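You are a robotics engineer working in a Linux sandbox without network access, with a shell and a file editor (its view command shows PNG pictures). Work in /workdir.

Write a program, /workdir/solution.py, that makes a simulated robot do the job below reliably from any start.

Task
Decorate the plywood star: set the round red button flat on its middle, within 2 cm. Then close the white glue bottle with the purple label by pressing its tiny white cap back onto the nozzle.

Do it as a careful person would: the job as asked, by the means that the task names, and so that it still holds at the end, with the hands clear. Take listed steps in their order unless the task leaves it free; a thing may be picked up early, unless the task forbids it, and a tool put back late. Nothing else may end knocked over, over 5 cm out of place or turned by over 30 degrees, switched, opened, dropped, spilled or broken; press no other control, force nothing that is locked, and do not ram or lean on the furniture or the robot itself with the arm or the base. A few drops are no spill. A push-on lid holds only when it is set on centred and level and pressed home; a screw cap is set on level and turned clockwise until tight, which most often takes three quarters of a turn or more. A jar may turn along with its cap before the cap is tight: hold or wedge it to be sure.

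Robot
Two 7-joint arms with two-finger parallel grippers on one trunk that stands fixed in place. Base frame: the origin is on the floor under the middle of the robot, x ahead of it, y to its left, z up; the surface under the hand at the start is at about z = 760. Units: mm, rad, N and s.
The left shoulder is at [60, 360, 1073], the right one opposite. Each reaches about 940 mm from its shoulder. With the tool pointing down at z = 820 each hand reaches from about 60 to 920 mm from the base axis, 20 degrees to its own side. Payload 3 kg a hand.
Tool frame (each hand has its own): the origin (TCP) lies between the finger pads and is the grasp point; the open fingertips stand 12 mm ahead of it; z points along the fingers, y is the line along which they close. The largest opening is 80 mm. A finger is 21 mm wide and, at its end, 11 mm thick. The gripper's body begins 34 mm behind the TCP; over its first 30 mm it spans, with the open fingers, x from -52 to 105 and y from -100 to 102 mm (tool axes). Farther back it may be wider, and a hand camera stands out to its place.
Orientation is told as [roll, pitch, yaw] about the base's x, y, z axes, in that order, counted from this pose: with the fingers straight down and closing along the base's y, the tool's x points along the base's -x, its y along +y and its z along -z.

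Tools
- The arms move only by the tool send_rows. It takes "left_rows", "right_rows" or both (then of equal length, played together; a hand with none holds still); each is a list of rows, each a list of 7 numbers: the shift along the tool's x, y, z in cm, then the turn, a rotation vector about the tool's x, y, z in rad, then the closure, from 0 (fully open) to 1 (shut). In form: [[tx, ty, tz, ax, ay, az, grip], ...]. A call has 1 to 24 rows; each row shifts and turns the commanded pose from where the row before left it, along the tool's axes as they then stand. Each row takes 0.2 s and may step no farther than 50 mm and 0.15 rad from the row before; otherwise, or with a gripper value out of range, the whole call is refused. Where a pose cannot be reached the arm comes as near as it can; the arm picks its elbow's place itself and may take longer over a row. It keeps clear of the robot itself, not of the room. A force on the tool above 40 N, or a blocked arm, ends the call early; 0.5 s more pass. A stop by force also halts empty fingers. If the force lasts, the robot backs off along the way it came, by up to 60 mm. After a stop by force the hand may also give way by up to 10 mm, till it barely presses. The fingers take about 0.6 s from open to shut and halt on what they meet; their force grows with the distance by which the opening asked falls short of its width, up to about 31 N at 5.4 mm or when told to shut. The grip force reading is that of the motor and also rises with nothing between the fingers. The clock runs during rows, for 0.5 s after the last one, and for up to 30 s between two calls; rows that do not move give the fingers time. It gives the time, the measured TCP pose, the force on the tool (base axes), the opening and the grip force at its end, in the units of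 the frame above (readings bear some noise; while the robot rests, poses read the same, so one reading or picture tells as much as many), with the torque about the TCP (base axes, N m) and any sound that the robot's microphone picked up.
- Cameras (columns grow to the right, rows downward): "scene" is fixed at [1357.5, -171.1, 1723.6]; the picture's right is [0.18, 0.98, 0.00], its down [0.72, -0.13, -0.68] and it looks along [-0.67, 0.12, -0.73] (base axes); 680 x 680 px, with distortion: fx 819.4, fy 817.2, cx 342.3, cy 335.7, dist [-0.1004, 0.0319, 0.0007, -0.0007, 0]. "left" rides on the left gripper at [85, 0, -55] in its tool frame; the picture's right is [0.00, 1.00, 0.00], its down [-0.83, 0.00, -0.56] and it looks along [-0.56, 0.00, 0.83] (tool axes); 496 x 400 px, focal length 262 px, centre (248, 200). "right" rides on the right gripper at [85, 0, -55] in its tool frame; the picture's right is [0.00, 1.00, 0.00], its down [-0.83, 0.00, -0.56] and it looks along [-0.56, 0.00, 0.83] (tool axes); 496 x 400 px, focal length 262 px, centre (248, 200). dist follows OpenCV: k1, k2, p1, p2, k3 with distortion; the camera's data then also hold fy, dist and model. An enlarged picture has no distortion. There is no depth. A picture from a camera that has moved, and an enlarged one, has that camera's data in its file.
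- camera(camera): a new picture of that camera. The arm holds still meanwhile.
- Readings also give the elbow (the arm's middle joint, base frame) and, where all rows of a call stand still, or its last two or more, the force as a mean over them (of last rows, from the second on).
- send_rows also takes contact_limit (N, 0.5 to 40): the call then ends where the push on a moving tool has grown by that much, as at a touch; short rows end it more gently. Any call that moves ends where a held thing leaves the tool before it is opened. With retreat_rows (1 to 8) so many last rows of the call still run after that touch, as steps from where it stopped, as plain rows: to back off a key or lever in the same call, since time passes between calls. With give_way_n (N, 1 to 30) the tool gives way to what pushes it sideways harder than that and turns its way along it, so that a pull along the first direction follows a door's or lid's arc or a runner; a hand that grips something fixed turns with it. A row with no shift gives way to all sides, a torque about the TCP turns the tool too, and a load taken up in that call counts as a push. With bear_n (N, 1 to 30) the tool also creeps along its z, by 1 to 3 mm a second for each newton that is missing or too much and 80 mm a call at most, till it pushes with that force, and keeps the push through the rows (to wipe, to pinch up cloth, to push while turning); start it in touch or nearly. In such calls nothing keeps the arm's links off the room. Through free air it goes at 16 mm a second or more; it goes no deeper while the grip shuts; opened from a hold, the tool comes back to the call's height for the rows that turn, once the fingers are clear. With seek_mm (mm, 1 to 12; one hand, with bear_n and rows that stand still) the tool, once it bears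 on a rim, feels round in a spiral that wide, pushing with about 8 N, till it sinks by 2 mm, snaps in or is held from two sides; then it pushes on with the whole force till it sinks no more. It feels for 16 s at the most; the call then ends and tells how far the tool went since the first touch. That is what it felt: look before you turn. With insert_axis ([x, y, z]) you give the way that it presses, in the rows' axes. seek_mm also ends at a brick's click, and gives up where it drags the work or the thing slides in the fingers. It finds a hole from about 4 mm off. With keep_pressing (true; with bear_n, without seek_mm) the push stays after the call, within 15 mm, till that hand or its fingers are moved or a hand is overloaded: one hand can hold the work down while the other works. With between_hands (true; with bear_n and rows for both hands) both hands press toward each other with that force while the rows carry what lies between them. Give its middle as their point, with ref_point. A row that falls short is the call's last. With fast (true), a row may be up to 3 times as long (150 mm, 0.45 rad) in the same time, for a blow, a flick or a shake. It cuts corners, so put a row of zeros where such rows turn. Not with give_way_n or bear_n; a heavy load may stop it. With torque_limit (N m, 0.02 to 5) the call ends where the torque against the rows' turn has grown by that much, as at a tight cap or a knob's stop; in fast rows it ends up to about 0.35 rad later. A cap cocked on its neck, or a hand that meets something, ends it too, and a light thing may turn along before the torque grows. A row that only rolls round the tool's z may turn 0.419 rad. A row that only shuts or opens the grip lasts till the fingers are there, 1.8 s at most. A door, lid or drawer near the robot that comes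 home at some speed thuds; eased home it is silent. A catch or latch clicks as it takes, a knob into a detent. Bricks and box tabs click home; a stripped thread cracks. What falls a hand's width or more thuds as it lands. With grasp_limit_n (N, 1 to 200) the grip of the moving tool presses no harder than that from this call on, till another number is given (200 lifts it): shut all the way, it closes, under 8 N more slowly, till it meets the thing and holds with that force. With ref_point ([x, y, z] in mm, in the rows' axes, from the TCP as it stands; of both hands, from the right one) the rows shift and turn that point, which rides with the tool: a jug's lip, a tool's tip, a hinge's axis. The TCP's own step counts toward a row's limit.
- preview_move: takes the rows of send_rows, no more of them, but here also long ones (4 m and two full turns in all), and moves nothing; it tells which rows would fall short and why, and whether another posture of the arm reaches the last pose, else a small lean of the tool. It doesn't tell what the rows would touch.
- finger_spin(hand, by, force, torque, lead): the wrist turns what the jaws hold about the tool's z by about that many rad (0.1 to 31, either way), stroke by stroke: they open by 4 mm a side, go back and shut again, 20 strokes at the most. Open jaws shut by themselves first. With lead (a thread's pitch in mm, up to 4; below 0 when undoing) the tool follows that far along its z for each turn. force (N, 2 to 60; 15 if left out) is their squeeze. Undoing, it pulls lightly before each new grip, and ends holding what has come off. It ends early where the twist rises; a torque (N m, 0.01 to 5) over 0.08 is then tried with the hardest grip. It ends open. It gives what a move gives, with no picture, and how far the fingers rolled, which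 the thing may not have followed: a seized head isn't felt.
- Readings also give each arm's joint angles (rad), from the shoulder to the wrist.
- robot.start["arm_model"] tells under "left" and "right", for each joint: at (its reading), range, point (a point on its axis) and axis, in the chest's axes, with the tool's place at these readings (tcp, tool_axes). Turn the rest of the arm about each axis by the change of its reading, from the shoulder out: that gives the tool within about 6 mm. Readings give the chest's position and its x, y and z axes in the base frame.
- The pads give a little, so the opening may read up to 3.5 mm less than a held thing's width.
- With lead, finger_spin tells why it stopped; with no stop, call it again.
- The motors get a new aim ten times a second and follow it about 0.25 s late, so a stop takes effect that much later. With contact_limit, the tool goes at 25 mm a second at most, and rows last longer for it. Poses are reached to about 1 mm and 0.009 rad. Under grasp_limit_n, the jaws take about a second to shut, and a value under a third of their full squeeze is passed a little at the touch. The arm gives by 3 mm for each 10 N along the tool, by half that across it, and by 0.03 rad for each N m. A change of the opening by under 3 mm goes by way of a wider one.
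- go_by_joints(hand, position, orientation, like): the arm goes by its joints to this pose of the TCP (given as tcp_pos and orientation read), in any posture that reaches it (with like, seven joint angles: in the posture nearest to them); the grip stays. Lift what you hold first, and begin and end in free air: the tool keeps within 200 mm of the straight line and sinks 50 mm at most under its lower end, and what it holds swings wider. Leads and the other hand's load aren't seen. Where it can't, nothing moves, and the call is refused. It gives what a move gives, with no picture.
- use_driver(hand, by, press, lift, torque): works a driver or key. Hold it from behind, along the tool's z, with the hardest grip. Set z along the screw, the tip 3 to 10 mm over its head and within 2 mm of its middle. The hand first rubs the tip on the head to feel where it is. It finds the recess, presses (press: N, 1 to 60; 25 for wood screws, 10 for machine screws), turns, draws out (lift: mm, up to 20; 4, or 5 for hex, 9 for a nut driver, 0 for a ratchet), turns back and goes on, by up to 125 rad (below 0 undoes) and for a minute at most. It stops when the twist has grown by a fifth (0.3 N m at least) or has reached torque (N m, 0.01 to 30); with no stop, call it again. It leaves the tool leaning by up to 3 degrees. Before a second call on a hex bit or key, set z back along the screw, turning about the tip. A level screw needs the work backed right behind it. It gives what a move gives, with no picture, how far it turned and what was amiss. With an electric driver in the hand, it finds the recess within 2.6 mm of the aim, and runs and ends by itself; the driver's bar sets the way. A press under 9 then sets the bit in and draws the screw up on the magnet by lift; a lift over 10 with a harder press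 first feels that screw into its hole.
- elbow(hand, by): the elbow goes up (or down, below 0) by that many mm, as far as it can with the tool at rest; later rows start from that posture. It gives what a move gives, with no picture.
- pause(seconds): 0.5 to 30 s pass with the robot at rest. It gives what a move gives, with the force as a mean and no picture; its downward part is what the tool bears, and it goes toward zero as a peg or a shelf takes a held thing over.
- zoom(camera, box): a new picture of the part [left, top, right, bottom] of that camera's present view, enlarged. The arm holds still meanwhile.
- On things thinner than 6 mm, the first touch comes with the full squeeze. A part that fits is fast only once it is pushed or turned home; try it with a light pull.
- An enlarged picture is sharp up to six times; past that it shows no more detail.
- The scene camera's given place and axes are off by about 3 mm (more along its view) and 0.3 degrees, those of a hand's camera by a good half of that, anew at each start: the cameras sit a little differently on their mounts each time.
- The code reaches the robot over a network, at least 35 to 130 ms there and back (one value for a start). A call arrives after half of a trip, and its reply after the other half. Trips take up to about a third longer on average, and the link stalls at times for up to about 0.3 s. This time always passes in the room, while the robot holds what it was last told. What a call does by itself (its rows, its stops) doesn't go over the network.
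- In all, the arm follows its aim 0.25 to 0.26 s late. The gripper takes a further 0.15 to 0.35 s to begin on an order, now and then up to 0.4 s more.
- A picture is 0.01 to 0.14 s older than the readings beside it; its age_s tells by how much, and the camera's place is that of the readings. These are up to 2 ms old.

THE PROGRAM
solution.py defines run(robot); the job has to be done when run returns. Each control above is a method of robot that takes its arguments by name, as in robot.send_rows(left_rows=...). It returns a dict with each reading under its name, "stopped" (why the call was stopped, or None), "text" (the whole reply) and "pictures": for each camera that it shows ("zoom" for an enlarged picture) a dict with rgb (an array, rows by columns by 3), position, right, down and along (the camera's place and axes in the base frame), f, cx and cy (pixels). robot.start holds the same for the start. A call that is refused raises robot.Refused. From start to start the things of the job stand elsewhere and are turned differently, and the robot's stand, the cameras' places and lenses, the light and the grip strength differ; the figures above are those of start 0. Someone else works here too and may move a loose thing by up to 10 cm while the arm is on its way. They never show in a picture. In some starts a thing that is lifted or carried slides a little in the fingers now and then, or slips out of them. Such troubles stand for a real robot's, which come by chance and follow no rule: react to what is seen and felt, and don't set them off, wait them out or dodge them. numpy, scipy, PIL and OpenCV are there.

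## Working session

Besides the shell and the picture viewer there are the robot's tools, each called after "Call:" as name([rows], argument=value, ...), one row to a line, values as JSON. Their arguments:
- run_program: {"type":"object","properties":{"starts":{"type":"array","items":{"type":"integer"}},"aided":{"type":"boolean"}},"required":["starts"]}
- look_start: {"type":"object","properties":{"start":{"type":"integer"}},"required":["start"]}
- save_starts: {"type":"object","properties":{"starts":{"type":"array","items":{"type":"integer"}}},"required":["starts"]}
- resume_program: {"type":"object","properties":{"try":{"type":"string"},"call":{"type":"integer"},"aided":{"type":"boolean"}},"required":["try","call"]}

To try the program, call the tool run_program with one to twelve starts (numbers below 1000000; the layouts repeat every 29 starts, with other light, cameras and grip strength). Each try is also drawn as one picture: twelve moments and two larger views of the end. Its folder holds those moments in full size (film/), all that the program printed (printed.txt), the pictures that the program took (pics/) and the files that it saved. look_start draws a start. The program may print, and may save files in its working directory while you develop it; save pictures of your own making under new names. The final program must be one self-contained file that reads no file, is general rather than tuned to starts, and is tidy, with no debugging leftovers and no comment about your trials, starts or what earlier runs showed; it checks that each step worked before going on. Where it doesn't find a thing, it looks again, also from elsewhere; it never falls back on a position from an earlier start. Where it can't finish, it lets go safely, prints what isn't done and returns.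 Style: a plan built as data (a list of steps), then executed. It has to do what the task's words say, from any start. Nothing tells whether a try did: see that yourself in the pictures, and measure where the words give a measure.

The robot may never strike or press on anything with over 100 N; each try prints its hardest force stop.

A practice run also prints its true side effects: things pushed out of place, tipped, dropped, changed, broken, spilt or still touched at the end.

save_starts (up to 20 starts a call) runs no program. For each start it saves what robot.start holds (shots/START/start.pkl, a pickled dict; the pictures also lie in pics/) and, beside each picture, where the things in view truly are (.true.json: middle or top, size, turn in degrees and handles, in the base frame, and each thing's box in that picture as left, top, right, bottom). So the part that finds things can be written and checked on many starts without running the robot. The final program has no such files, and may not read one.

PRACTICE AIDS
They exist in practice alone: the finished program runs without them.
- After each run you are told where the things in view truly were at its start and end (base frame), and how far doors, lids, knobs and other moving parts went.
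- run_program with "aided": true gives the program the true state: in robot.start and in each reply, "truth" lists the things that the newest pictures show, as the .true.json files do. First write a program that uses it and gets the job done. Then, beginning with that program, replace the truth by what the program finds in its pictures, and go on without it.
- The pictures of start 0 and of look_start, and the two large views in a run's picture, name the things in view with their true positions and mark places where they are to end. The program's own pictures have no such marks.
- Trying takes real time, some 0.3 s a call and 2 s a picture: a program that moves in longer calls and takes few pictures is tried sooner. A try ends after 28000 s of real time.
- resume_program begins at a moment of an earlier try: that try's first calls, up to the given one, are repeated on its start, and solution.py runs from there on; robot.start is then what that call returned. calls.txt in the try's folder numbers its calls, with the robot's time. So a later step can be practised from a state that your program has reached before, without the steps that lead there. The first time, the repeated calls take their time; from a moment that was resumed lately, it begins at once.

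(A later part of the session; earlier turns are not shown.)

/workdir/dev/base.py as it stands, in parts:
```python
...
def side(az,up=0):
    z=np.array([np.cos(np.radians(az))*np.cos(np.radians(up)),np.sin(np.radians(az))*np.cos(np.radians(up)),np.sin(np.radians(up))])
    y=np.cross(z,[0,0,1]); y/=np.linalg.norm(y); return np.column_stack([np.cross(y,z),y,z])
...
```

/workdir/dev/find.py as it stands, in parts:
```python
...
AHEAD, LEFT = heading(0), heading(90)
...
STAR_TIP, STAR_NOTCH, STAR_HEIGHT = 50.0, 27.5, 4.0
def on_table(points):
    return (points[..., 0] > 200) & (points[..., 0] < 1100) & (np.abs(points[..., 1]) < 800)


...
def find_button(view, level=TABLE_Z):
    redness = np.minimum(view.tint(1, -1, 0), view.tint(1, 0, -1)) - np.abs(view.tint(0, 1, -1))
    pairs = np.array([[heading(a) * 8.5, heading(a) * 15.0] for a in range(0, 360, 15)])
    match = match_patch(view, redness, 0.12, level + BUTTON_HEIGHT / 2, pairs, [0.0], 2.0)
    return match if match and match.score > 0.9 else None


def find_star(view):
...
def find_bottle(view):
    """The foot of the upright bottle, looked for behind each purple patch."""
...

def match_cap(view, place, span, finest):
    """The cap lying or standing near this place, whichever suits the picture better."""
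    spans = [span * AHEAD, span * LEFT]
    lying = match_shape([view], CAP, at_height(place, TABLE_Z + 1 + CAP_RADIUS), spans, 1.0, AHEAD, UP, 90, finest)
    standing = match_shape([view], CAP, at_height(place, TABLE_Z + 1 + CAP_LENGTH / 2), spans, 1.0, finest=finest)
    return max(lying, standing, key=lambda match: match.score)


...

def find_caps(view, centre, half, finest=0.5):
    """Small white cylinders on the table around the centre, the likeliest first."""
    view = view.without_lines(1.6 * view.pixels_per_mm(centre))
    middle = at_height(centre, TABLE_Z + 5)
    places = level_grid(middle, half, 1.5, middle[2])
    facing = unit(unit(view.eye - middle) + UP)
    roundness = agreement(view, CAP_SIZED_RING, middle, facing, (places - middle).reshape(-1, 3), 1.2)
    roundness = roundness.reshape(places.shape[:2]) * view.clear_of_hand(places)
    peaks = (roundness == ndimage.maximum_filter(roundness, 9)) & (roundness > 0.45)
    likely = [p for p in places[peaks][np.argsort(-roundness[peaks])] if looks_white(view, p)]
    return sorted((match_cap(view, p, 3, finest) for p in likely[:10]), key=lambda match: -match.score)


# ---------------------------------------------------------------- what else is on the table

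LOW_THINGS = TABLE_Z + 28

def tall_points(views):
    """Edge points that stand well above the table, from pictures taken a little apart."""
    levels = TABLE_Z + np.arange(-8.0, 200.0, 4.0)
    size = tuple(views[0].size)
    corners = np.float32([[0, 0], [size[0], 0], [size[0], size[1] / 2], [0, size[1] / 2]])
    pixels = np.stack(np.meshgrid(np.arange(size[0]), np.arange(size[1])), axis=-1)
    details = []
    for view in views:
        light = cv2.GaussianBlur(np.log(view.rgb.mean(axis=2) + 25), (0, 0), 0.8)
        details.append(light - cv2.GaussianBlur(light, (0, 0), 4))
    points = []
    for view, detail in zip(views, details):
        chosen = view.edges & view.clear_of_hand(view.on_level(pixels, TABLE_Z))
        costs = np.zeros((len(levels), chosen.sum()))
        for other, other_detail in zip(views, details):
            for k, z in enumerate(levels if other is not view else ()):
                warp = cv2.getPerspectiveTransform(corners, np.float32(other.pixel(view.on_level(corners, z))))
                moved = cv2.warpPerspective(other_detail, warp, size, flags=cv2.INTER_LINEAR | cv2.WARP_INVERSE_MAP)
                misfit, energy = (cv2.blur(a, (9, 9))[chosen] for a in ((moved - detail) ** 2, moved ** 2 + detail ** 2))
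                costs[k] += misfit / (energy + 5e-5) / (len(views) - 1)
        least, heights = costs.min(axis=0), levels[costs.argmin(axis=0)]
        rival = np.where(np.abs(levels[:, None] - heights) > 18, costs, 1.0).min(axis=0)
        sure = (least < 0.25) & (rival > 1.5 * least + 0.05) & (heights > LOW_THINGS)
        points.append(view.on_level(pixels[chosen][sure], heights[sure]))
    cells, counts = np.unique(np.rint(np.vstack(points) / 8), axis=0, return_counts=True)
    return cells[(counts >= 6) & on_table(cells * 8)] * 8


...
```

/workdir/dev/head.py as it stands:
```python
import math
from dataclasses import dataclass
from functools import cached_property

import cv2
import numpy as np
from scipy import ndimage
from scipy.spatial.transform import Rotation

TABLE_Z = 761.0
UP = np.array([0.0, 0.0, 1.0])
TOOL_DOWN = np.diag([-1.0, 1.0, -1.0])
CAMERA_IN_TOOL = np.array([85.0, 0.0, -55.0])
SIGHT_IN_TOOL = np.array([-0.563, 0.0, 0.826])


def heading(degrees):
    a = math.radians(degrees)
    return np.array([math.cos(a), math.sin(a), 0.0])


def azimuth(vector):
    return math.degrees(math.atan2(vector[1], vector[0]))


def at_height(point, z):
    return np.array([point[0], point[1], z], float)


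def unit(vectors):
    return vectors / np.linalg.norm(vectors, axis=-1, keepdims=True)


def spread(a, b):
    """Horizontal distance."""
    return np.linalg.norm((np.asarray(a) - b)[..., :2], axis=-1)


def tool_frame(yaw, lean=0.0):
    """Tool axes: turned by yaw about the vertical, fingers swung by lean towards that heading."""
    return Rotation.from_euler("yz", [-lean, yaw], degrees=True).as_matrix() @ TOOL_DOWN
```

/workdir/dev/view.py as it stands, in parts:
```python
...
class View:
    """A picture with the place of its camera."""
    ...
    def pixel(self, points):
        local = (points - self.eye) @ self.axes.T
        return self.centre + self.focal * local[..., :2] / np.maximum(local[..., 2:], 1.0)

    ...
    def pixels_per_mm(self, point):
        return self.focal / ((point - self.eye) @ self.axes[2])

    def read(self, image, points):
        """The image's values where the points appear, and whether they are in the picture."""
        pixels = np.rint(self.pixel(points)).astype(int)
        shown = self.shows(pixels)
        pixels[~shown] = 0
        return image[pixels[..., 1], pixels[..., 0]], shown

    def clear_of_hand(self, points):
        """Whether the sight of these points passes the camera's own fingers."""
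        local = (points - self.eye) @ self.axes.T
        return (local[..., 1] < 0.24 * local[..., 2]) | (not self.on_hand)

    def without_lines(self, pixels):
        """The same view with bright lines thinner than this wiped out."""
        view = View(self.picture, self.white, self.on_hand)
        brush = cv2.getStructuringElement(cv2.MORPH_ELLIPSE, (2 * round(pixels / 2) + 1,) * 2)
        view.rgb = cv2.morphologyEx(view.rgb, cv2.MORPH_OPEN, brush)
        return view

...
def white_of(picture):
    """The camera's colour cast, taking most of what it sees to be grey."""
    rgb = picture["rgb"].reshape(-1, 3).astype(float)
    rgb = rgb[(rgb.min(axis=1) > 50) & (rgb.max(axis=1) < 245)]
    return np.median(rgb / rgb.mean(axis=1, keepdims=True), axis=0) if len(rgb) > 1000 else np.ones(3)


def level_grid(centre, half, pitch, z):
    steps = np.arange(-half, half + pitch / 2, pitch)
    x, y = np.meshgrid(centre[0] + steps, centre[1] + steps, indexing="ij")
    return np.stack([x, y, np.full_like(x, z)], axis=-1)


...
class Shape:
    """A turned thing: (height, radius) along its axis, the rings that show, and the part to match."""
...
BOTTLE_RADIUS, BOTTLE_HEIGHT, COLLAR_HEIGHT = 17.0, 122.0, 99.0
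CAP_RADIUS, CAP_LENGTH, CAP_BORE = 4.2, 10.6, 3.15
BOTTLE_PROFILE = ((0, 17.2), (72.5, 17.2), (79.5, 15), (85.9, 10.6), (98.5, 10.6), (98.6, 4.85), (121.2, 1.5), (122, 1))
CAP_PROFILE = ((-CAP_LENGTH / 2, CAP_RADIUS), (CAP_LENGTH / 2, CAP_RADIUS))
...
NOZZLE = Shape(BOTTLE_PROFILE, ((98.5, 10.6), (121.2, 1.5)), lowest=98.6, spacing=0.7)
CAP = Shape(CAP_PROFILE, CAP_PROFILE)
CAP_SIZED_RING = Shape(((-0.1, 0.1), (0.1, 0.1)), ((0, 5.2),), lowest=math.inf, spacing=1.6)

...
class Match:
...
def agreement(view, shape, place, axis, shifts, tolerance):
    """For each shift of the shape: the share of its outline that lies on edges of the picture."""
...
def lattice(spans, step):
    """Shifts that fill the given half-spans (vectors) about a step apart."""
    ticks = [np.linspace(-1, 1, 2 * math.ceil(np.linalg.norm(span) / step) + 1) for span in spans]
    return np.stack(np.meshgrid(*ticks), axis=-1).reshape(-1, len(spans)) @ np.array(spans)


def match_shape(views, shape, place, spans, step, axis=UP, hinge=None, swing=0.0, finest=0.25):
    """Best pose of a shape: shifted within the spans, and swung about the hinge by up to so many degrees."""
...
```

View /tmp/s.png

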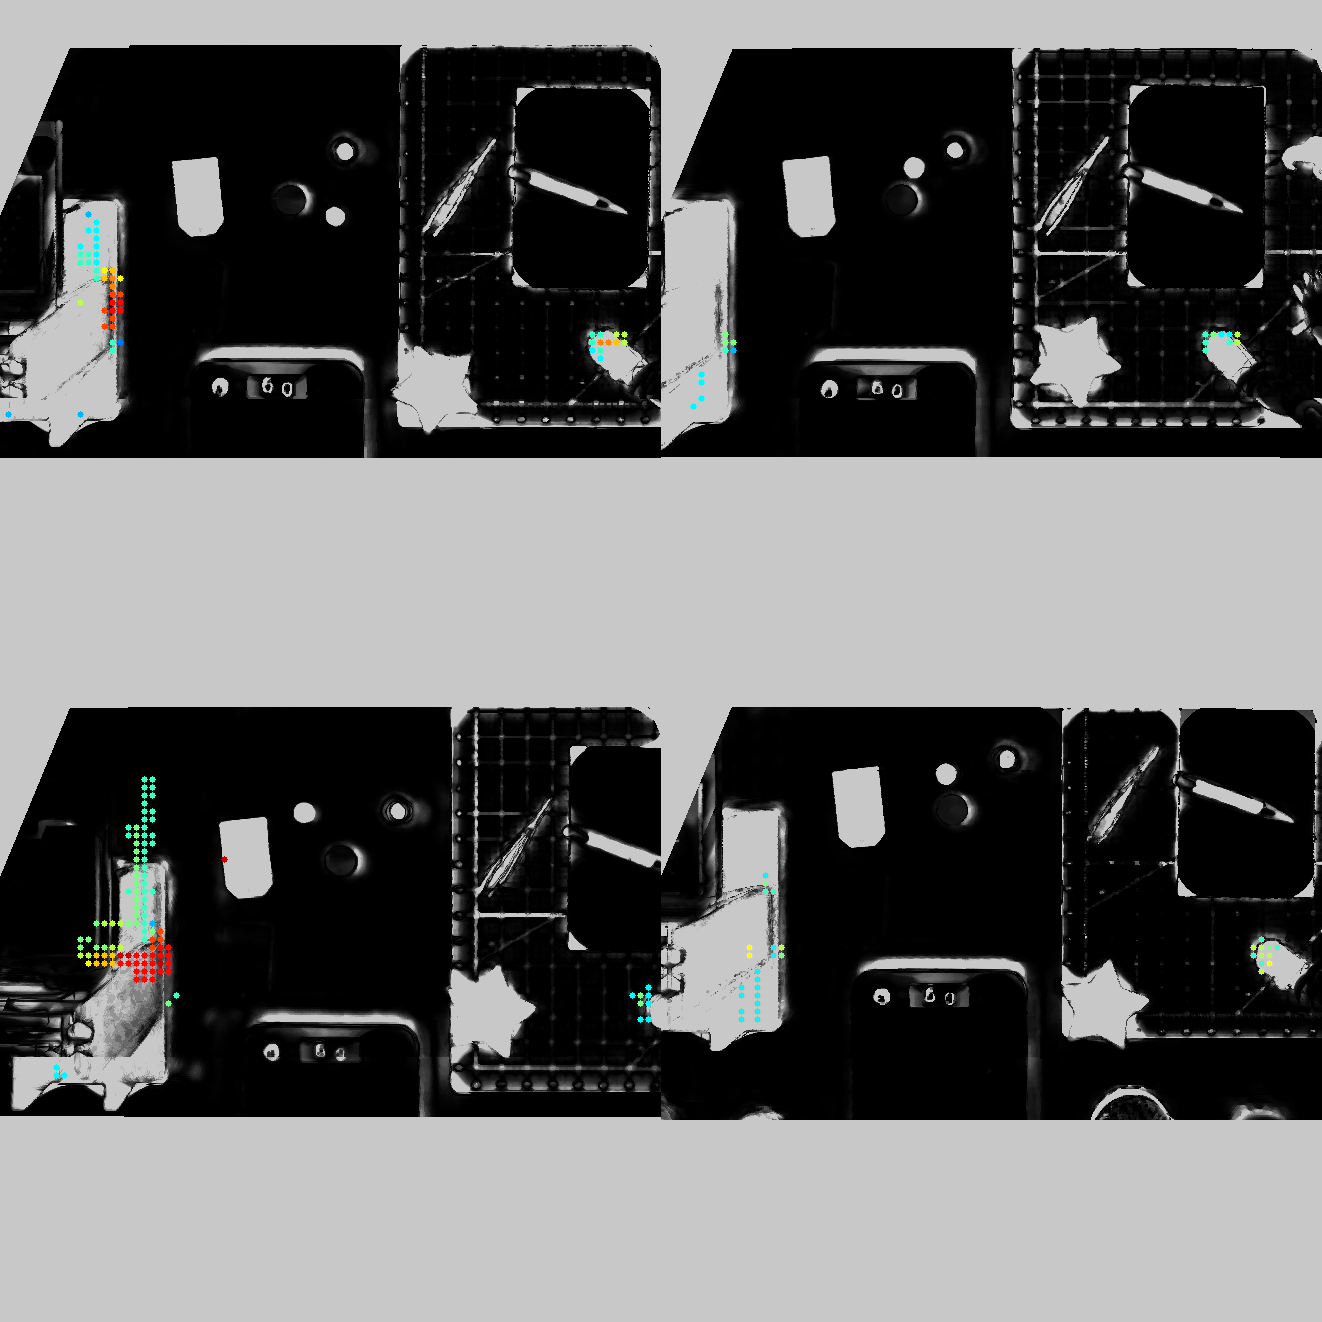

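```bash
cd /workdir; cp dev/motion.py dev/motion_old.py; python3 - <<'E'
s=open('dev/find.py').read()
a=s.index("    cells, counts = np.unique(np.rint(np.vstack(points) / 8)")
s=s[:a]+'''    cells, counts = np.unique(np.rint(np.vstack(points) / 8) * 8, axis=0, return_counts=True)
    cells = cells[(counts >= 5) & on_table(cells)]
    return cells[(np.linalg.norm(cells[:, None] - cells, axis=2) < 20).sum(axis=1) >= 3]


class Ground:
    """How much each spot looks like a thing (1) rather than bare mat, paper or table top (0)."""

    def __init__(self, views, centre, half):
        grid = level_grid(centre, half, 1.0, TABLE_Z + 3)
        self.corner, self.map = grid[0, 0], np.ones(grid.shape[:2])
        for view in views:
            view = view.without_lines(2.0 * view.pixels_per_mm(centre))
            rgb, shown = view.read(np.uint8(view.rgb.clip(0, 255)), grid)
            fine, broad = (cv2.medianBlur(rgb, size) + 25.0 for size in (5, 41))
            contrast = np.abs(np.log(fine / broad)).max(axis=2) / 0.35
            colour = (np.ptp(fine, axis=2) / fine.sum(axis=2) - 0.05) / 0.03
            rims = view.read(ndimage.distance_transform_edt(~view.edges), grid)[0] < 2 * view.pixels_per_mm(centre)
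            rims &= broad.mean(axis=2) > 0.6 * np.percentile(broad, 95)
            things = np.maximum(np.maximum(contrast, colour).clip(0, 1) ** 2, 0.4 * rims)
            self.map = np.minimum(self.map, np.where(shown & view.clear_of_hand(grid), things, 1.0))

    def clutter(self, points):
        cells = np.rint(points - self.corner)[..., :2].astype(int).clip(0, len(self.map) - 1)
        return self.map[cells[..., 0], cells[..., 1]]
'''
s=s.replace('''def match_cap(view, place, span, finest):
    """The cap lying or standing near this place, whichever suits the picture better."""
    spans = [span * AHEAD, span * LEFT]
    lying = match_shape([view], CAP, at_height(place, TABLE_Z + 1 + CAP_RADIUS), spans, 1.0, AHEAD, UP, 90, finest)
    standing = match_shape([view], CAP, at_height(place, TABLE_Z + 1 + CAP_LENGTH / 2), spans, 1.0, finest=finest)
''','''def match_cap(view, place, level, finest):
    """The cap lying or standing near this place, whichever suits the picture better."""
    spans = [3 * AHEAD, 3 * LEFT]
    lying = match_shape([view], CAP, at_height(place, level + 1 + CAP_RADIUS), spans, 1.0, AHEAD, UP, 90, finest)
    standing = match_shape([view], CAP, at_height(place, level + 1 + CAP_LENGTH / 2), spans, 1.0, finest=finest)
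''')
s=s.replace("def find_caps(view, centre, half, finest=0.5):","def find_caps(view, centre, half, finest=0.5, level=TABLE_Z):").replace("middle = at_height(centre, TABLE_Z + 5)","middle = at_height(centre, level + 5)").replace("match_cap(view, p, 3, finest)","match_cap(view, p, level, finest)")
s=s.replace('''

# ---------------------------------------------------------------- what else''','''

def shows_bore(view, cap):
    """Whether the end that the cap's axis points to is the open one."""
    return agreement(view, CAP_MOUTH, cap.place, cap.axis, lattice([0.4 * AHEAD, 0.4 * LEFT], 0.2), 0.2).max() > 0.45


# ---------------------------------------------------------------- what else''')
open('dev/find.py','w').write(s)
s=open('dev/view.py').read()
s=s.replace("CAP_SIZED_RING =","CAP_MOUTH = Shape(CAP_PROFILE, ((CAP_LENGTH / 2 + 0.01, CAP_BORE),), lowest=math.inf, spacing=0.4)\nCAP_SIZED_RING =")
s=s.replace("CAP = Shape(","NECK = Shape(BOTTLE_PROFILE[:6] + ((110, 3.15),), ((86, 10.6), (98.5, 10.6), (98.6, 4.85)), lowest=85)\nCAP = Shape(")
open('dev/view.py','w').write(s)
s=open('dev/head.py').read()
s=s.replace("CAMERA_IN_TOOL = np.array([85.0, 0.0, -55.0])\nSIGHT_IN_TOOL = np.array([-0.563, 0.0, 0.826])\n","").replace("import math\n","import math\nfrom collections import Counter\n").replace("from functools import cached_property","from functools import cached_property\nfrom typing import Callable")
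open('dev/head.py','w').write(s)
E
cat > dev/motion.py <<'E'


# ---------------------------------------------------------------- arms and cameras

CAMERA_IN_TOOL = np.array([85.0, 0.0, -55.0])
SIGHT_IN_TOOL = np.array([-0.563, 0.0, 0.826])
FINGER_LENGTH, FINGER_WIDTH, FINGER_THICKNESS = 12.0, 21.0, 11.0
HAND_BOXES = np.array([[[-35, -103, -250], [35, 103, -34]],
                       [[-55, -30, -250], [108, 30, -34]],
                       [[-12, -45, -34], [12, 45, FINGER_LENGTH]]], float)


class Setback(Exception):
    """A step has not worked out and the plan has to go back."""


def hand_gaps(points, tcp, axes):
    """Distance of each point from the hand; below zero inside it."""
    local = ((points - tcp) @ axes)[..., None, :]
    return np.maximum(HAND_BOXES[:, 0] - local, local - HAND_BOXES[:, 1]).max(axis=-1).min(axis=-1)


def pinch_pose(place, level, yaw, lean):
    """The TCP at which the fingertips touch the level with a small thing at this place between them."""
    axes = tool_frame(yaw, lean)
    pinch = axes @ [6.5 * np.sign(lean), 0.0, 9.0]
    return at_height(place - pinch, level + FINGER_LENGTH * abs(axes[2, 2]) + FINGER_WIDTH / 2 * abs(axes[2, 0]))


class Camera:
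    def __init__(self, robot, name, arm=None):
        self.robot, self.name, self.arm = robot, name, arm
        picture = robot.start["pictures"][name]
        self.white = white_of(picture)
        self.first = View(picture, self.white, arm is not None)
        self.first_pose = (arm.position, arm.axes) if arm else None

    def picture(self):
        return View(self.robot.camera(camera=self.name)["pictures"][self.name], self.white, self.first.on_hand)

    def close_up(self, point, half):
        """An enlarged picture that reaches this many mm to each side of the point."""
        if self.arm:
            point = self.first_pose[0] + self.first_pose[1] @ self.arm.axes.T @ (point - self.arm.position)
        size = self.first.size
        reach = np.clip(half * self.first.pixels_per_mm(point), size[1] / 14, size[1] / 2)
        middle = self.first.pixel(point).clip(reach, size - reach)
        box = [int(v) for v in (*(middle - reach), *(middle + reach))]
        return View(self.robot.zoom(camera=self.name, box=box)["pictures"]["zoom"], self.white, self.first.on_hand)


class Arm:
    def __init__(self, robot, name, side):
        self.robot, self.name, self.side = robot, name, side
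        self.reply = robot.start
        self.shoulder = np.array(robot.start["chest position"]) + [60.0, 360.0 * side, 0.0]
        self.rest = np.array([450.0, 380.0 * side, 1060.0])
        self.camera = Camera(robot, name, self)
        self.closure, self.yaw = 0.0, 0.0
        self._adopt_measured_pose()

    @property
    def position(self):
        return np.array(self.reply[self.name + "_tcp_pos"], float)

    @property
    def axes(self):
        return Rotation.from_euler("xyz", self.reply[self.name + "_orientation"]).as_matrix() @ TOOL_DOWN

    @property
    def width(self):
        return self.reply[self.name + "_grip_width"]

    @property
    def holds(self):
        return self.closure == 1.0 and self.width > 4.0

    def bearing(self, point):
        return azimuth(point - self.shoulder)

    def yaws(self, point, around, every):
        """The yaws, so many degrees apart, that the wrist can take over this point."""
        middle = self.bearing(point) - 44 * self.side
        return [yaw for yaw in around + np.arange(-720, 721, every) if abs(yaw - middle) < 156]

    def reaches(self, tcp, yaw, lean, spare=0.0):
        forward = tool_frame(yaw, lean)[:, 2]
        wrist = tcp - 207 * forward - self.shoulder
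        along = wrist @ forward
        return math.hypot(along, np.linalg.norm(wrist - along * forward) - 88) < 710 - spare

    def _adopt_measured_pose(self):
        self.aim, self.aim_axes = self.position, self.axes
        self.yaw += (azimuth(np.cross(self.aim_axes[:, 1], UP)) - self.yaw + 180) % 360 - 180
        self.lean = math.degrees(math.atan2(self.aim_axes[:, 2] @ heading(self.yaw), -self.aim_axes[2, 2]))

    def _send(self, rows, **options):
        self.reply = self.robot.send_rows(**{self.name + "_rows": [[float(v) for v in row] for row in rows]}, **options)
        return self.reply["stopped"] or ""

    def move(self, goal, yaw=None, lean=None, step=35.0, touch=None):
        """Go in a straight line, so many mm a row. True if a push of `touch` newtons ended the move."""
        start, begin = self.aim, np.array([self.yaw, self.lean])
        way = np.array(goal, float) - start
        swing = np.array([self.yaw if yaw is None else yaw, self.lean if lean is None else lean]) - begin
        askew = Rotation.from_matrix(self.aim_axes @ tool_frame(*begin).T).as_rotvec(degrees=True)
        count = math.ceil(max(1, np.linalg.norm(way) / step, (np.linalg.norm(swing) + np.linalg.norm(askew)) / 7))
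        options = {} if touch is None else {"contact_limit": float(touch)}
        for first in range(0, count, 24):
            rows, yaw_before = [], self.yaw
            for share in np.arange(first + 1, min(first + 24, count) + 1) / count:
                self.yaw, self.lean = begin + share * swing
                point = start + share * way
                axes = Rotation.from_rotvec((1 - share) * askew, degrees=True).as_matrix() @ tool_frame(self.yaw, self.lean)
                turn = Rotation.from_matrix(self.aim_axes.T @ axes).as_rotvec()
                rows.append([*((point - self.aim) @ self.aim_axes / 10), *turn, self.closure])
                self.aim, self.aim_axes = point, axes
            stopped = self._send(rows, **options)
            if "as much as was asked" in stopped:
                self.aim = start + unit(way) * ((self.position - start) @ unit(way))
                return True
            slant = Rotation.from_matrix(self.aim_axes.T @ self.axes).magnitude()
            if stopped or np.linalg.norm(self.position - self.aim) > 8 or slant > 0.06:
                self.yaw = (yaw_before + self.yaw) / 2
                self._adopt_measured_pose()
                raise Setback(stopped or f"the {self.name} arm fell short")
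        return False

    def settle(self, goal):
        """Go to the goal and correct what the readings show to be left over sideways."""
        self.move(self.aim + goal - self.position, step=4)
        for _ in range(4):
            if spread(self.position, goal) < 0.4:
                break
            self.move(self.aim + 0.7 * at_height(goal - self.position, 0))

    def feel_down(self, expected):
        """Lower the hand, ever slower, till it touches. Gives the height of the touch over the expected one."""
        for above, step, touch in ((25, 5.0, 6.0), (5, 2.0, 3.0), (-7, 0.6, 2.5)):
            if self.aim[2] > expected + above and self.move(at_height(self.aim, expected + above), step=step, touch=touch):
                return self.position[2] - expected
        raise Setback("the hand met nothing to rest on")

    def open(self, width):
        self.closure = 1 - width / 80
        self._send([[0, 0, 0, 0, 0, 0, self.closure]])

    def grip(self, force):
        self.closure = 1.0
        self._send([[0, 0, 0, 0, 0, 0, self.closure]], grasp_limit_n=float(force))

    def expect_width(self, least, most, thing):
        if not least < self.width < most:
            raise Setback(f"the {thing} is not in the fingers")
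E
cat > dev/job.py <<'E'


# ---------------------------------------------------------------- the job

SAFE_Z, LOW_Z, LOOK_Z, SCAN_Z = 930.0, 805.0, 1000.0, 1085.0
LOOKOUTS = ((560, 130), (700, 130), (400, 130), (560, 420), (700, 420))
BUTTON_OPENING, BOTTLE_OPENING, CAP_OPENING = 36.0, 48.0, 22.0
BUTTON_WIDTHS, COLLAR_WIDTHS, CAP_WIDTHS = (17.0, 25.0), (17.0, 24.0), (6.0, 12.5)
BOTTLE_AXIS = np.array([(45, 17.2), (72, 17.2), (85, 13.0), (99, 10.6), (124, 4.5)])
BOTTLE_FOOT = np.array([radius * heading(a) for radius in (7, 14, 20, 25) for a in range(0, 360, 15)])
COLLAR_GRIP, CAP_HOME = 100.0, 118.0
SIDE_TURN = ((30.0, 0.0), (65.0, -20.0), (105.0, -90.0))
SIDE_YAW, TURN_Z, WATCH_LEAN = SIDE_TURN[-1][0], 950.0, 30.0
TIPPING_LEANS = (15.0, -38.0)


def bottle_gap(foot, tcp, axes):
    return (hand_gaps(foot + BOTTLE_AXIS[:, :1] * UP, tcp, axes) - BOTTLE_AXIS[:, 1]).min()


def capping_place(foot):
    """The TCP of the sideways hand that holds the cap a little above the nozzle."""
    return foot + (BOTTLE_HEIGHT + 23) * UP + 7 * heading(SIDE_YAW)


def watching_place(foot):
    """The TCP of the other hand when its camera looks at the nozzle from the opposite side."""
    return foot + (BOTTLE_HEIGHT + 8) * UP - tool_frame(SIDE_YAW, WATCH_LEAN) @ (200 * SIGHT_IN_TOOL + CAMERA_IN_TOOL)


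@dataclass
class Grasp:
    tcp: np.ndarray
    yaw: float
    lean: float
    for_capping: bool = False


class Job:
    """The right hand sets the button; the left one handles bottle and cap while the right camera watches."""

    def __init__(self, robot):
        self.left, self.right = Arm(robot, "left", 1), Arm(robot, "right", -1)
        self.scene = Camera(robot, "scene")
        self.tall, self.scanned, self.snags = np.empty((0, 3)), [], []
        self.star = self.button = self.bottle = self.bottle_home = self.cap = self.grasp = self.ground = None
        self.snapped = self.capped = False
        for camera in (self.left.camera, self.right.camera, self.scene):
            for name, finder in (("star", find_star), ("button", find_button), ("bottle", find_bottle)):
                match = finder(camera.first)
                if match:
                    setattr(self, name, match.place)

    # ------------------------------------------------------------ getting about

    def room(self, tcp, yaw, lean, with_bottle=True):
        """The hand's least distance from anything tall."""
        axes = tool_frame(yaw, lean)
        gap = hand_gaps(self.tall, tcp, axes).min(initial=100.0)
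        return min(gap, bottle_gap(self.bottle, tcp, axes)) if with_bottle and self.bottle is not None else gap

    def rise(self, arm, z):
        sideways = arm.lean < -45
        z = max(z, TURN_Z) if sideways else z
        if arm.aim[2] < z - 1:
            arm.move(at_height(arm.aim, z), step=20)
        for yaw, lean in reversed(SIDE_TURN[:-1]) if sideways else ():
            arm.move(arm.aim, yaw, lean)

    def retire(self, arm):
        if np.linalg.norm(arm.aim - arm.rest) > 1:
            self.rise(arm, SAFE_Z)
            arm.move(arm.rest, 0, 0)

    def travel(self, arm, goal, yaw, lean, lowest=SAFE_Z):
        """With the other arm out of the way: up, across at a height that clears everything, and gently down."""
        self.retire(self.left if arm is self.right else self.right)
        if arm.lean < -45:
            self.rise(arm, TURN_Z)
        path = np.linspace([*arm.aim[:2], arm.yaw, arm.lean], [*goal[:2], yaw, lean], 24)
        height = max(lowest, goal[2])
        while height < LOOK_Z and min(self.room(at_height(p, height), p[2], p[3]) for p in path) < 25:
            height += 25
        self.rise(arm, height)
        arm.move(at_height(goal, height), yaw, lean)
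        if height > goal[2] + 1 and arm.move(goal, step=5, touch=6):
            self.tall = np.vstack([self.tall, arm.position + [[0, 0, 34]]])
            raise Setback("something is in the hand's way")

    def look_down(self, arm, point, z, yaw=None):
        """Hold the hand over the point, or as near to that as the arm reaches."""
        yaw = arm.bearing(point) if yaw is None else yaw
        tcp = at_height(point, z)
        while not arm.reaches(tcp, yaw, 0, spare=5):
            tcp = tcp - 5 * heading(arm.bearing(tcp))
        self.travel(arm, tcp, yaw, 0)

    # ------------------------------------------------------------ looking

    def sights(self, arm, near):
        if near is not None:
            self.look_down(arm, near - 40 * heading(arm.bearing(near)), LOOK_Z)
            yield arm.camera.picture()
        for looker in (arm, self.left if arm is self.right else self.right):
            self.retire(self.left)
            self.retire(self.right)
            yield self.scene.picture()
            for ahead, aside in LOOKOUTS:
                self.look_down(looker, np.array([ahead, aside * looker.side, 0.0]), SCAN_Z, 0.0)
                yield looker.camera.picture()

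    def seek(self, finder, thing, arm, near):
        """Look for a thing where it was last, then from one place after another."""
        for view in self.sights(arm, near):
            match = finder(view)
            if match:
                return match.place
        raise Setback(f"the {thing} is nowhere to be seen")

    def scan(self, arm, point):
        """Learn from three pictures what stands tall around the point."""
        yaw = arm.bearing(point)
        distance = min(spread(point, arm.shoulder) - 55, 700)
        lean = np.clip((spread(point, arm.shoulder) - 55 - distance) / 8, 0, 15)
        views = []
        for back, aside in ((50, 0), (0, -35), (0, 35)):
            tcp = arm.shoulder + (distance - back) * heading(yaw) + aside * heading(yaw + 90)
            self.travel(arm, at_height(tcp, SCAN_Z), yaw, lean)
            views.append(arm.camera.picture())
        bottle = find_bottle(views[-1])
        if bottle:
            self.bottle = bottle.place
        points = tall_points(views)
        self.tall = np.vstack([self.tall, points if self.bottle is None else points[spread(points, self.bottle) > 35]])
        self.scanned.append(point)
        return views

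    def scan_once(self, arm, point):
        if all(spread(point, done) > 70 for done in self.scanned):
            self.scan(arm, point)

    # ------------------------------------------------------------ pinching small things

    def level_at(self, place):
        """The table's height, or that of a raised surface which the fingers have met twice at this place."""
        heights = sorted(height for where, _, height in self.snags if spread(where, place) < 25)
        return next((low for low, high in zip(heights, heights[1:]) if high - low < 2 and low > TABLE_Z + 4), TABLE_Z)

    def choose_grasp(self, arm, place, yaws, leans, opening=0.0, ground=None, with_bottle=True):
        """The reachable pose with most room for the hand and least under the fingers; None if none has room."""
        tips = lattice([(FINGER_WIDTH / 2 + 4) * AHEAD, (FINGER_THICKNESS / 2 + 4) * LEFT], 1.5)
        tips = np.vstack([tips + side * (opening + FINGER_THICKNESS) / 2 * LEFT for side in (1, -1)])
        options = []
        for yaw in yaws:
            cost = abs(yaw - arm.yaw) / 600
            cost += 3 * sum(spread(where, place) < 15 and abs((yaw - tried + 90) % 180 - 90) < 25
                            for where, tried, _ in self.snags)
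            if ground:
                cost += 12 * ground.clutter(place + Rotation.from_rotvec(yaw * UP, degrees=True).apply(tips)).mean()
            for lean in leans:
                tcp = pinch_pose(place, self.level_at(place), yaw, lean)
                room = self.room(tcp, yaw, lean, with_bottle)
                if room > 4 and arm.reaches(tcp, yaw, lean):
                    options.append((cost + abs(lean) / 15 + max(0, 35 - room) / 10, Grasp(tcp, yaw, lean)))
        return min(options, key=lambda option: option[0])[1] if options else None

    def pinch(self, arm, place, yaw, widths, thing):
        """From just above: rest the fingertips on the table around the thing, close them and lift it."""
        level = self.level_at(place)
        tcp = pinch_pose(place, level, yaw, arm.lean)
        arm.move(at_height(tcp, arm.aim[2]), yaw)
        early = arm.feel_down(tcp[2])
        if early > 5:
            self.snags.append((place, yaw, level + early))
            raise Setback(f"a finger came down on something beside the {thing}")
        arm.move(arm.aim + 0.3 * UP)
        arm.grip(12)
        if not widths[0] < arm.width < widths[1]:
            self.snags.append((place, yaw, level))
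            arm.open(arm.width + 14)
            raise Setback(f"the fingers missed the {thing}")
        arm.move(arm.aim + 18 * UP, step=8)
        arm.expect_width(*widths, thing)

    # ------------------------------------------------------------ the button

    def find_the_star(self):
        if self.star is None or self.scanned:
            self.star = self.seek(find_star, "star", self.right, self.star)
        self.scan_once(self.right, self.star)

    def find_the_button(self):
        if self.button is None or len(self.scanned) > 1:
            self.button = self.seek(find_button, "button", self.right, self.button)
        self.scan_once(self.right, self.button)

    def see_button(self, half):
        view = self.right.camera.close_up(self.button, half)
        match = find_button(view, self.level_at(self.button))
        if not match or spread(match.place, self.button) > half / 2.5:
            raise Setback("the button is not where it was")
        self.button = match.place
        return view

    def pick_button(self):
        arm = self.right
        arm.open(BUTTON_OPENING)
        self.look_down(arm, self.button, SAFE_Z)
        ground = Ground([self.see_button(80)], self.button, 70)
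        grasp = self.choose_grasp(arm, self.button, arm.yaws(self.button, 0, 10), (0, 12, -12, -22), BUTTON_OPENING, ground)
        if not grasp:
            raise Setback("the hand cannot get at the button")
        self.travel(arm, grasp.tcp + 55 * UP, grasp.yaw, grasp.lean)
        self.see_button(35)
        self.pinch(arm, self.button, grasp.yaw, BUTTON_WIDTHS, "button")

    def set_button(self):
        arm = self.right
        spot = self.choose_grasp(arm, self.star, arm.yaws(self.star, 0, 10), (0, 6, -6, 12, -12, 18, -22, -32))
        if not spot:
            raise Setback("the hand cannot get at the star")
        self.travel(arm, spot.tcp + 55 * UP, spot.yaw, spot.lean, lowest=LOW_Z)
        arm.expect_width(*BUTTON_WIDTHS, "button")
        star = find_star(arm.camera.close_up(self.star, 70))
        if not star or spread(star.place, self.star) > 18:
            raise Setback("the star is not where it was")
        self.star = self.button = star.place
        tcp = at_height(self.star - arm.axes @ [0, 0, 10], pinch_pose(self.star, self.star[2], spot.yaw, spot.lean)[2])
        arm.move(at_height(tcp, arm.aim[2]))
        if arm.feel_down(tcp[2]) > 14:
            raise Setback("the hand came down on something over the star")
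        arm.open(BUTTON_OPENING)
        arm.move(arm.aim + 55 * UP, step=12)
        self.check_button(arm.camera.close_up(self.star, 70))

    def check_button(self, view):
        button, star = find_button(view, TABLE_Z + STAR_HEIGHT), find_star(view)
        if not (button and star and spread(button.place, star.place) < 12):
            raise Setback("the button does not lie flat on the middle of the star")

    # ------------------------------------------------------------ the bottle

    def see_bottle(self):
        """With the hand above the bottle: note where exactly it stands."""
        match = find_bottle(self.left.camera.close_up(self.bottle + 70 * UP, 75))
        if not match or spread(match.place, self.bottle) > 25:
            raise Setback("the bottle is not where it was")
        self.bottle = match.place

    def track_clutter(self, goal):
        """The most clutter that the bottle's foot would pass over on its way to the goal."""
        track = np.linspace(self.bottle, goal, 12)[1:, None] + 0.8 * BOTTLE_FOOT
        return (self.ground.clutter(track) * (spread(track, self.bottle) > 24)).mean(axis=1).max()

    def move_bottle(self, goal):
        """Carry it by the collar, just clear of the table and along the gap between the fingers."""
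        arm = self.left
        arm.open(BOTTLE_OPENING)
        for _ in range(5):
            yaws = arm.yaws((self.bottle + goal) / 2, azimuth(goal - self.bottle), 180) or [arm.yaw]
            self.travel(arm, at_height(self.bottle, SAFE_Z), min(yaws, key=lambda yaw: abs(yaw - arm.yaw)), 0)
            self.see_bottle()
            if spread(self.bottle, goal) < 10:
                return
            self.bottle_home = self.bottle if self.bottle_home is None else self.bottle_home
            lift = 4.0 if self.track_clutter(goal) < 0.15 else 20.0
            arm.move(at_height(self.bottle, SAFE_Z))
            if arm.move(self.bottle + COLLAR_GRIP * UP, step=5, touch=5):
                raise Setback("the hand came down on the bottle")
            try:
                arm.grip(15)
                arm.expect_width(*COLLAR_WIDTHS, "bottle")
                arm.move(arm.aim + lift * UP, step=2)
                arm.move(at_height(goal, arm.aim[2]), step=8)
                arm.expect_width(*COLLAR_WIDTHS, "bottle")
                self.bottle = goal
            finally:
                if arm.width > COLLAR_WIDTHS[0]:
                    arm.feel_down(self.bottle[2] + COLLAR_GRIP)
                arm.open(BOTTLE_OPENING)
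                self.rise(arm, SAFE_Z)
            self.see_bottle()
            if spread(self.bottle, goal) < 10:
                return
        raise Setback("the bottle did not get to its place")

    def find_the_bottle(self):
        self.bottle = self.seek(find_bottle, "bottle", self.left, self.bottle)

    def suits_capping(self, foot):
        return (self.left.reaches(at_height(foot, SAFE_Z), 0, 0)
                and self.right.reaches(watching_place(foot), SIDE_YAW, WATCH_LEAN, spare=5)
                and self.room(capping_place(foot) - 30 * UP, *SIDE_TURN[-1], with_bottle=False) > 15)

    def make_room(self):
        """Choose how to take the cap, and move the bottle if it stands in the way of that."""
        self.grasp = self.choose_cap_grasp()
        hand = self.grasp.tcp, tool_frame(self.grasp.yaw, self.grasp.lean)
        if bottle_gap(self.bottle, *hand) > 8 and self.suits_capping(self.bottle):
            return
        options = []
        for spot in level_grid(self.bottle, 160, 8.0, self.bottle[2]).reshape(-1, 3):
            gap = bottle_gap(spot, *hand)
            passing = spread(np.linspace(self.bottle, spot, 30), self.cap.place).min()
            if gap > 15 and spread(spot, self.star) > 75 and passing > min(spread(self.bottle, self.cap.place) - 1, 32):
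                cost = spread(spot, self.bottle) / 60 + max(0, 25 - gap) / 15
                cost += 25 * self.ground.clutter(spot + BOTTLE_FOOT).mean() + 8 * self.track_clutter(spot)
                options.append((cost, spot))
        spot = next((spot for _, spot in sorted(options, key=lambda option: option[0]) if self.suits_capping(spot)), None)
        if spot is None:
            raise Setback("there is no free place for the bottle")
        self.move_bottle(spot)

    def return_bottle(self):
        if self.bottle_home is not None and spread(self.bottle, self.bottle_home) > 12:
            self.move_bottle(self.bottle_home)

    # ------------------------------------------------------------ the cap

    def cap_sights(self, centre):
        """Close pictures from changing sides: of the centre first, then of the parts of the table around it."""
        arm = self.left
        for middle in [centre] + [centre + 190 * heading(a) for a in range(0, 360, 60)]:
            for turn in (-150, 0) if middle is centre else (0,):
                self.look_down(arm, middle - 30 * heading(arm.bearing(middle) + turn), LOOK_Z, arm.bearing(middle) + turn)
                yield arm.camera.close_up(middle, 125), middle
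            yield self.scene.close_up(middle, 140), middle

    def see_cap(self, place):
        caps = find_caps(self.left.camera.close_up(place, 25), place, 18, 0.25, self.level_at(place))
        return caps[0] if caps and caps[0].score > 0.45 else None

    def find_the_cap(self):
        arm = self.left
        centre = at_height(self.cap.place if self.cap else self.bottle, TABLE_Z)
        arm.open(80)
        views, refuted = self.scan(arm, (centre + self.bottle) / 2), []
        for view, middle in self.cap_sights(centre):
            views.append(view)
            for guess in find_caps(view, middle, 150)[:3]:
                if guess.score < 0.5 or any(spread(guess.place, place) < 6 for place in refuted):
                    continue
                towards_bottle = azimuth(self.bottle - guess.place)
                yaws = arm.yaws(guess.place, 0, 10)
                hidden = spread(guess.place, self.bottle) < 70
                yaw = max(yaws, key=lambda y: heading(y) @ heading(towards_bottle if hidden else arm.yaw))
                self.look_down(arm, guess.place, SAFE_Z, yaw)
                self.cap = self.see_cap(guess.place)
                if self.cap:
                    if self.cap.axis @ at_height(self.cap.place - self.bottle, 0) < 0:
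                        self.cap.axis = -self.cap.axis
                    self.ground = Ground(views[:5], (self.cap.place + self.bottle) / 2, 280)
                    return
                refuted.append(guess.place)
        raise Setback("the cap is nowhere to be seen")

    def choose_cap_grasp(self):
        """Across the lying cap with its closed end to the camera; failing that, any hold good enough to move it."""
        arm, cap = self.left, self.cap
        standing = abs(cap.axis[2]) > 0.5
        if not standing and not any(spread(where, cap.place) < 15 for where, _, _ in self.snags[-2:-1]):
            yaws = arm.yaws(cap.place, azimuth(-cap.axis), 360)
            grasp = self.choose_grasp(arm, cap.place, yaws, (0,), with_bottle=False)
            if grasp:
                grasp.for_capping = True
                return grasp
        for every in (15,) if standing else (90, 15):
            yaws = arm.yaws(cap.place, azimuth(cap.axis), every)
            for with_bottle in (True, False):
                leans = TIPPING_LEANS if standing else (0, 15, -15, -27, -38)
                grasp = self.choose_grasp(arm, cap.place, yaws, leans, CAP_OPENING, self.ground, with_bottle)
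                if grasp:
                    return grasp
        raise Setback("the hand cannot get at the cap")

    def pick_cap(self):
        arm, grasp, before = self.left, self.grasp, self.cap
        arm.open(CAP_OPENING)
        self.travel(arm, grasp.tcp + 36 * UP, grasp.yaw, grasp.lean)
        view = arm.camera.close_up(before.place, 22)
        caps = find_caps(view, before.place, 15, 0.25, self.level_at(before.place))
        if not caps or caps[0].score < 0.4 or abs(caps[0].axis @ before.axis) < 0.9:
            raise Setback("the cap does not lie as it did")
        self.cap = cap = Match(caps[0].place, caps[0].axis * np.sign(caps[0].axis @ before.axis), caps[0].score)
        yaw = grasp.yaw
        if grasp.for_capping:
            if shows_bore(view, cap):
                cap.axis = -cap.axis
                self.make_room()
                return self.pick_cap_turned()
            yaw += (azimuth(-cap.axis) - yaw + 180) % 360 - 180
        self.pinch(arm, cap.place, yaw, CAP_WIDTHS, "cap")

    def lay_cap_down(self):
        """Put a cap that is held unfit for capping on its side on bare ground."""
        arm = self.left
        lean = sum(TIPPING_LEANS) - self.grasp.lean if abs(self.cap.axis[2]) > 0.5 else 0.0
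        here = at_height(arm.aim, TABLE_Z + 1)
        spots = level_grid(here, 160, 16.0, here[2]).reshape(-1, 3)
        costs = spread(spots, here) / 100 + 20 * self.ground.clutter(spots[:, None] + 1.2 * BOTTLE_FOOT).mean(axis=1)
        for spot in spots[np.argsort(costs)]:
            yaws = [yaw for yaw in arm.yaws(spot, 0, 15) if 45 < abs(yaw - self.grasp.yaw) < 100]
            place = arm.reaches(spot, 0, 0, spare=40) and self.choose_grasp(arm, spot, yaws, (lean,))
            if place:
                self.travel(arm, place.tcp + 30 * UP, place.yaw, place.lean, lowest=LOW_Z)
                self.cap.place = spot
                arm.feel_down(place.tcp[2])
                arm.open(CAP_OPENING)
                return
        raise Setback("there is no free place to lay the cap")

    def watch_bottle(self):
        """Point the right camera at the nozzle, following the bottle if it has been moved."""
        self.right.open(80)
        for _ in range(3):
            self.right.move(watching_place(self.bottle), SIDE_YAW, WATCH_LEAN)
            match = find_bottle(self.right.camera.picture())
            if not match or not self.suits_capping(match.place) and spread(match.place, self.bottle) > 15:
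                break
            moved, self.bottle = spread(match.place, self.bottle), match.place
            if moved < 15:
                return
        raise Setback("the bottle is not where it was")

    def carry_cap(self):
        """Turn the hand sideways, so that the cap's mouth points down, and bring it over the nozzle."""
        arm = self.left
        if not self.grasp.for_capping:
            raise Setback("the cap has to be laid down and taken again")
        arm.grip(25)
        self.rise(arm, TURN_Z)
        for yaw, lean in SIDE_TURN:
            arm.expect_width(*CAP_WIDTHS, "cap")
            self.cap.place = arm.position
            arm.move(at_height(self.bottle + 60 * heading(SIDE_YAW), TURN_Z), yaw, lean)
        self.watch_bottle()
        arm.move(at_height(capping_place(self.bottle), TURN_Z))
        if arm.move(capping_place(self.bottle), step=5, touch=4):
            raise Setback("the hand came down on the bottle")
        arm.expect_width(*CAP_WIDTHS, "cap")

    def measure_cap(self, cameras):
        """The held cap and the bottle's foot, from pictures made to agree on where the nozzle is."""
        arm, views, foot = self.left, [], None
        for camera in cameras:
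            view = camera.close_up(self.bottle + (BOTTLE_HEIGHT + 7) * UP, 30 if camera.arm is self.right else 20)
            spans = [8 * heading(SIDE_YAW + 90), 8 * heading(SIDE_YAW)]
            nozzle = match_shape([view], NOZZLE, self.bottle, spans, 0.6)
            if nozzle.score < 0.25:
                raise Setback("the nozzle is not under the cap")
            foot = nozzle.place if foot is None else foot
            view.eye += foot - nozzle.place
            views.append(view)
        up, across, forward = arm.axes.T
        spans = [10 * up, 6 * across] + [11 * forward] * (len(views) > 1)
        cap = match_shape(views, CAP, arm.position + 5 * forward, spans, 1.0, up, across, 45)
        if cap.score < 0.3:
            raise Setback("the cap is not seen in the fingers")
        return cap, foot

    def aim_cap(self):
        """Make the cap upright and centre its mouth over the nozzle. Gives the TCP at which the two would meet."""
        arm = self.left
        cap, foot = self.measure_cap([self.right.camera])
        sideways = heading(SIDE_YAW + 90)
        arm.settle(arm.position + sideways * ((foot - cap.place) @ sideways))
        for _ in range(5):
            cap, foot = self.measure_cap([self.left.camera, self.right.camera])
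            tilt = math.degrees(math.asin(cap.axis @ heading(SIDE_YAW)))
            lean = float(np.clip(arm.lean + tilt, -96, -55))
            if abs(arm.lean + tilt - lean) > 14:
                raise Setback("the cap sits askew in the fingers")
            if abs(lean - arm.lean) > 7:
                arm.move(arm.aim + 3 * UP, lean=lean)
                continue
            miss = foot + BOTTLE_HEIGHT * UP - (cap.place - CAP_LENGTH / 2 * cap.axis)
            if spread(miss, 0) < 2.0:
                return arm.position + miss
            arm.settle(arm.position + miss + 16 * UP)
        raise Setback("the cap does not come to rest over the nozzle")

    def push_down(self, lowest, forces):
        """Press in short rows, harder each time, till the cap is heard to snap."""
        arm = self.left
        for force in forces:
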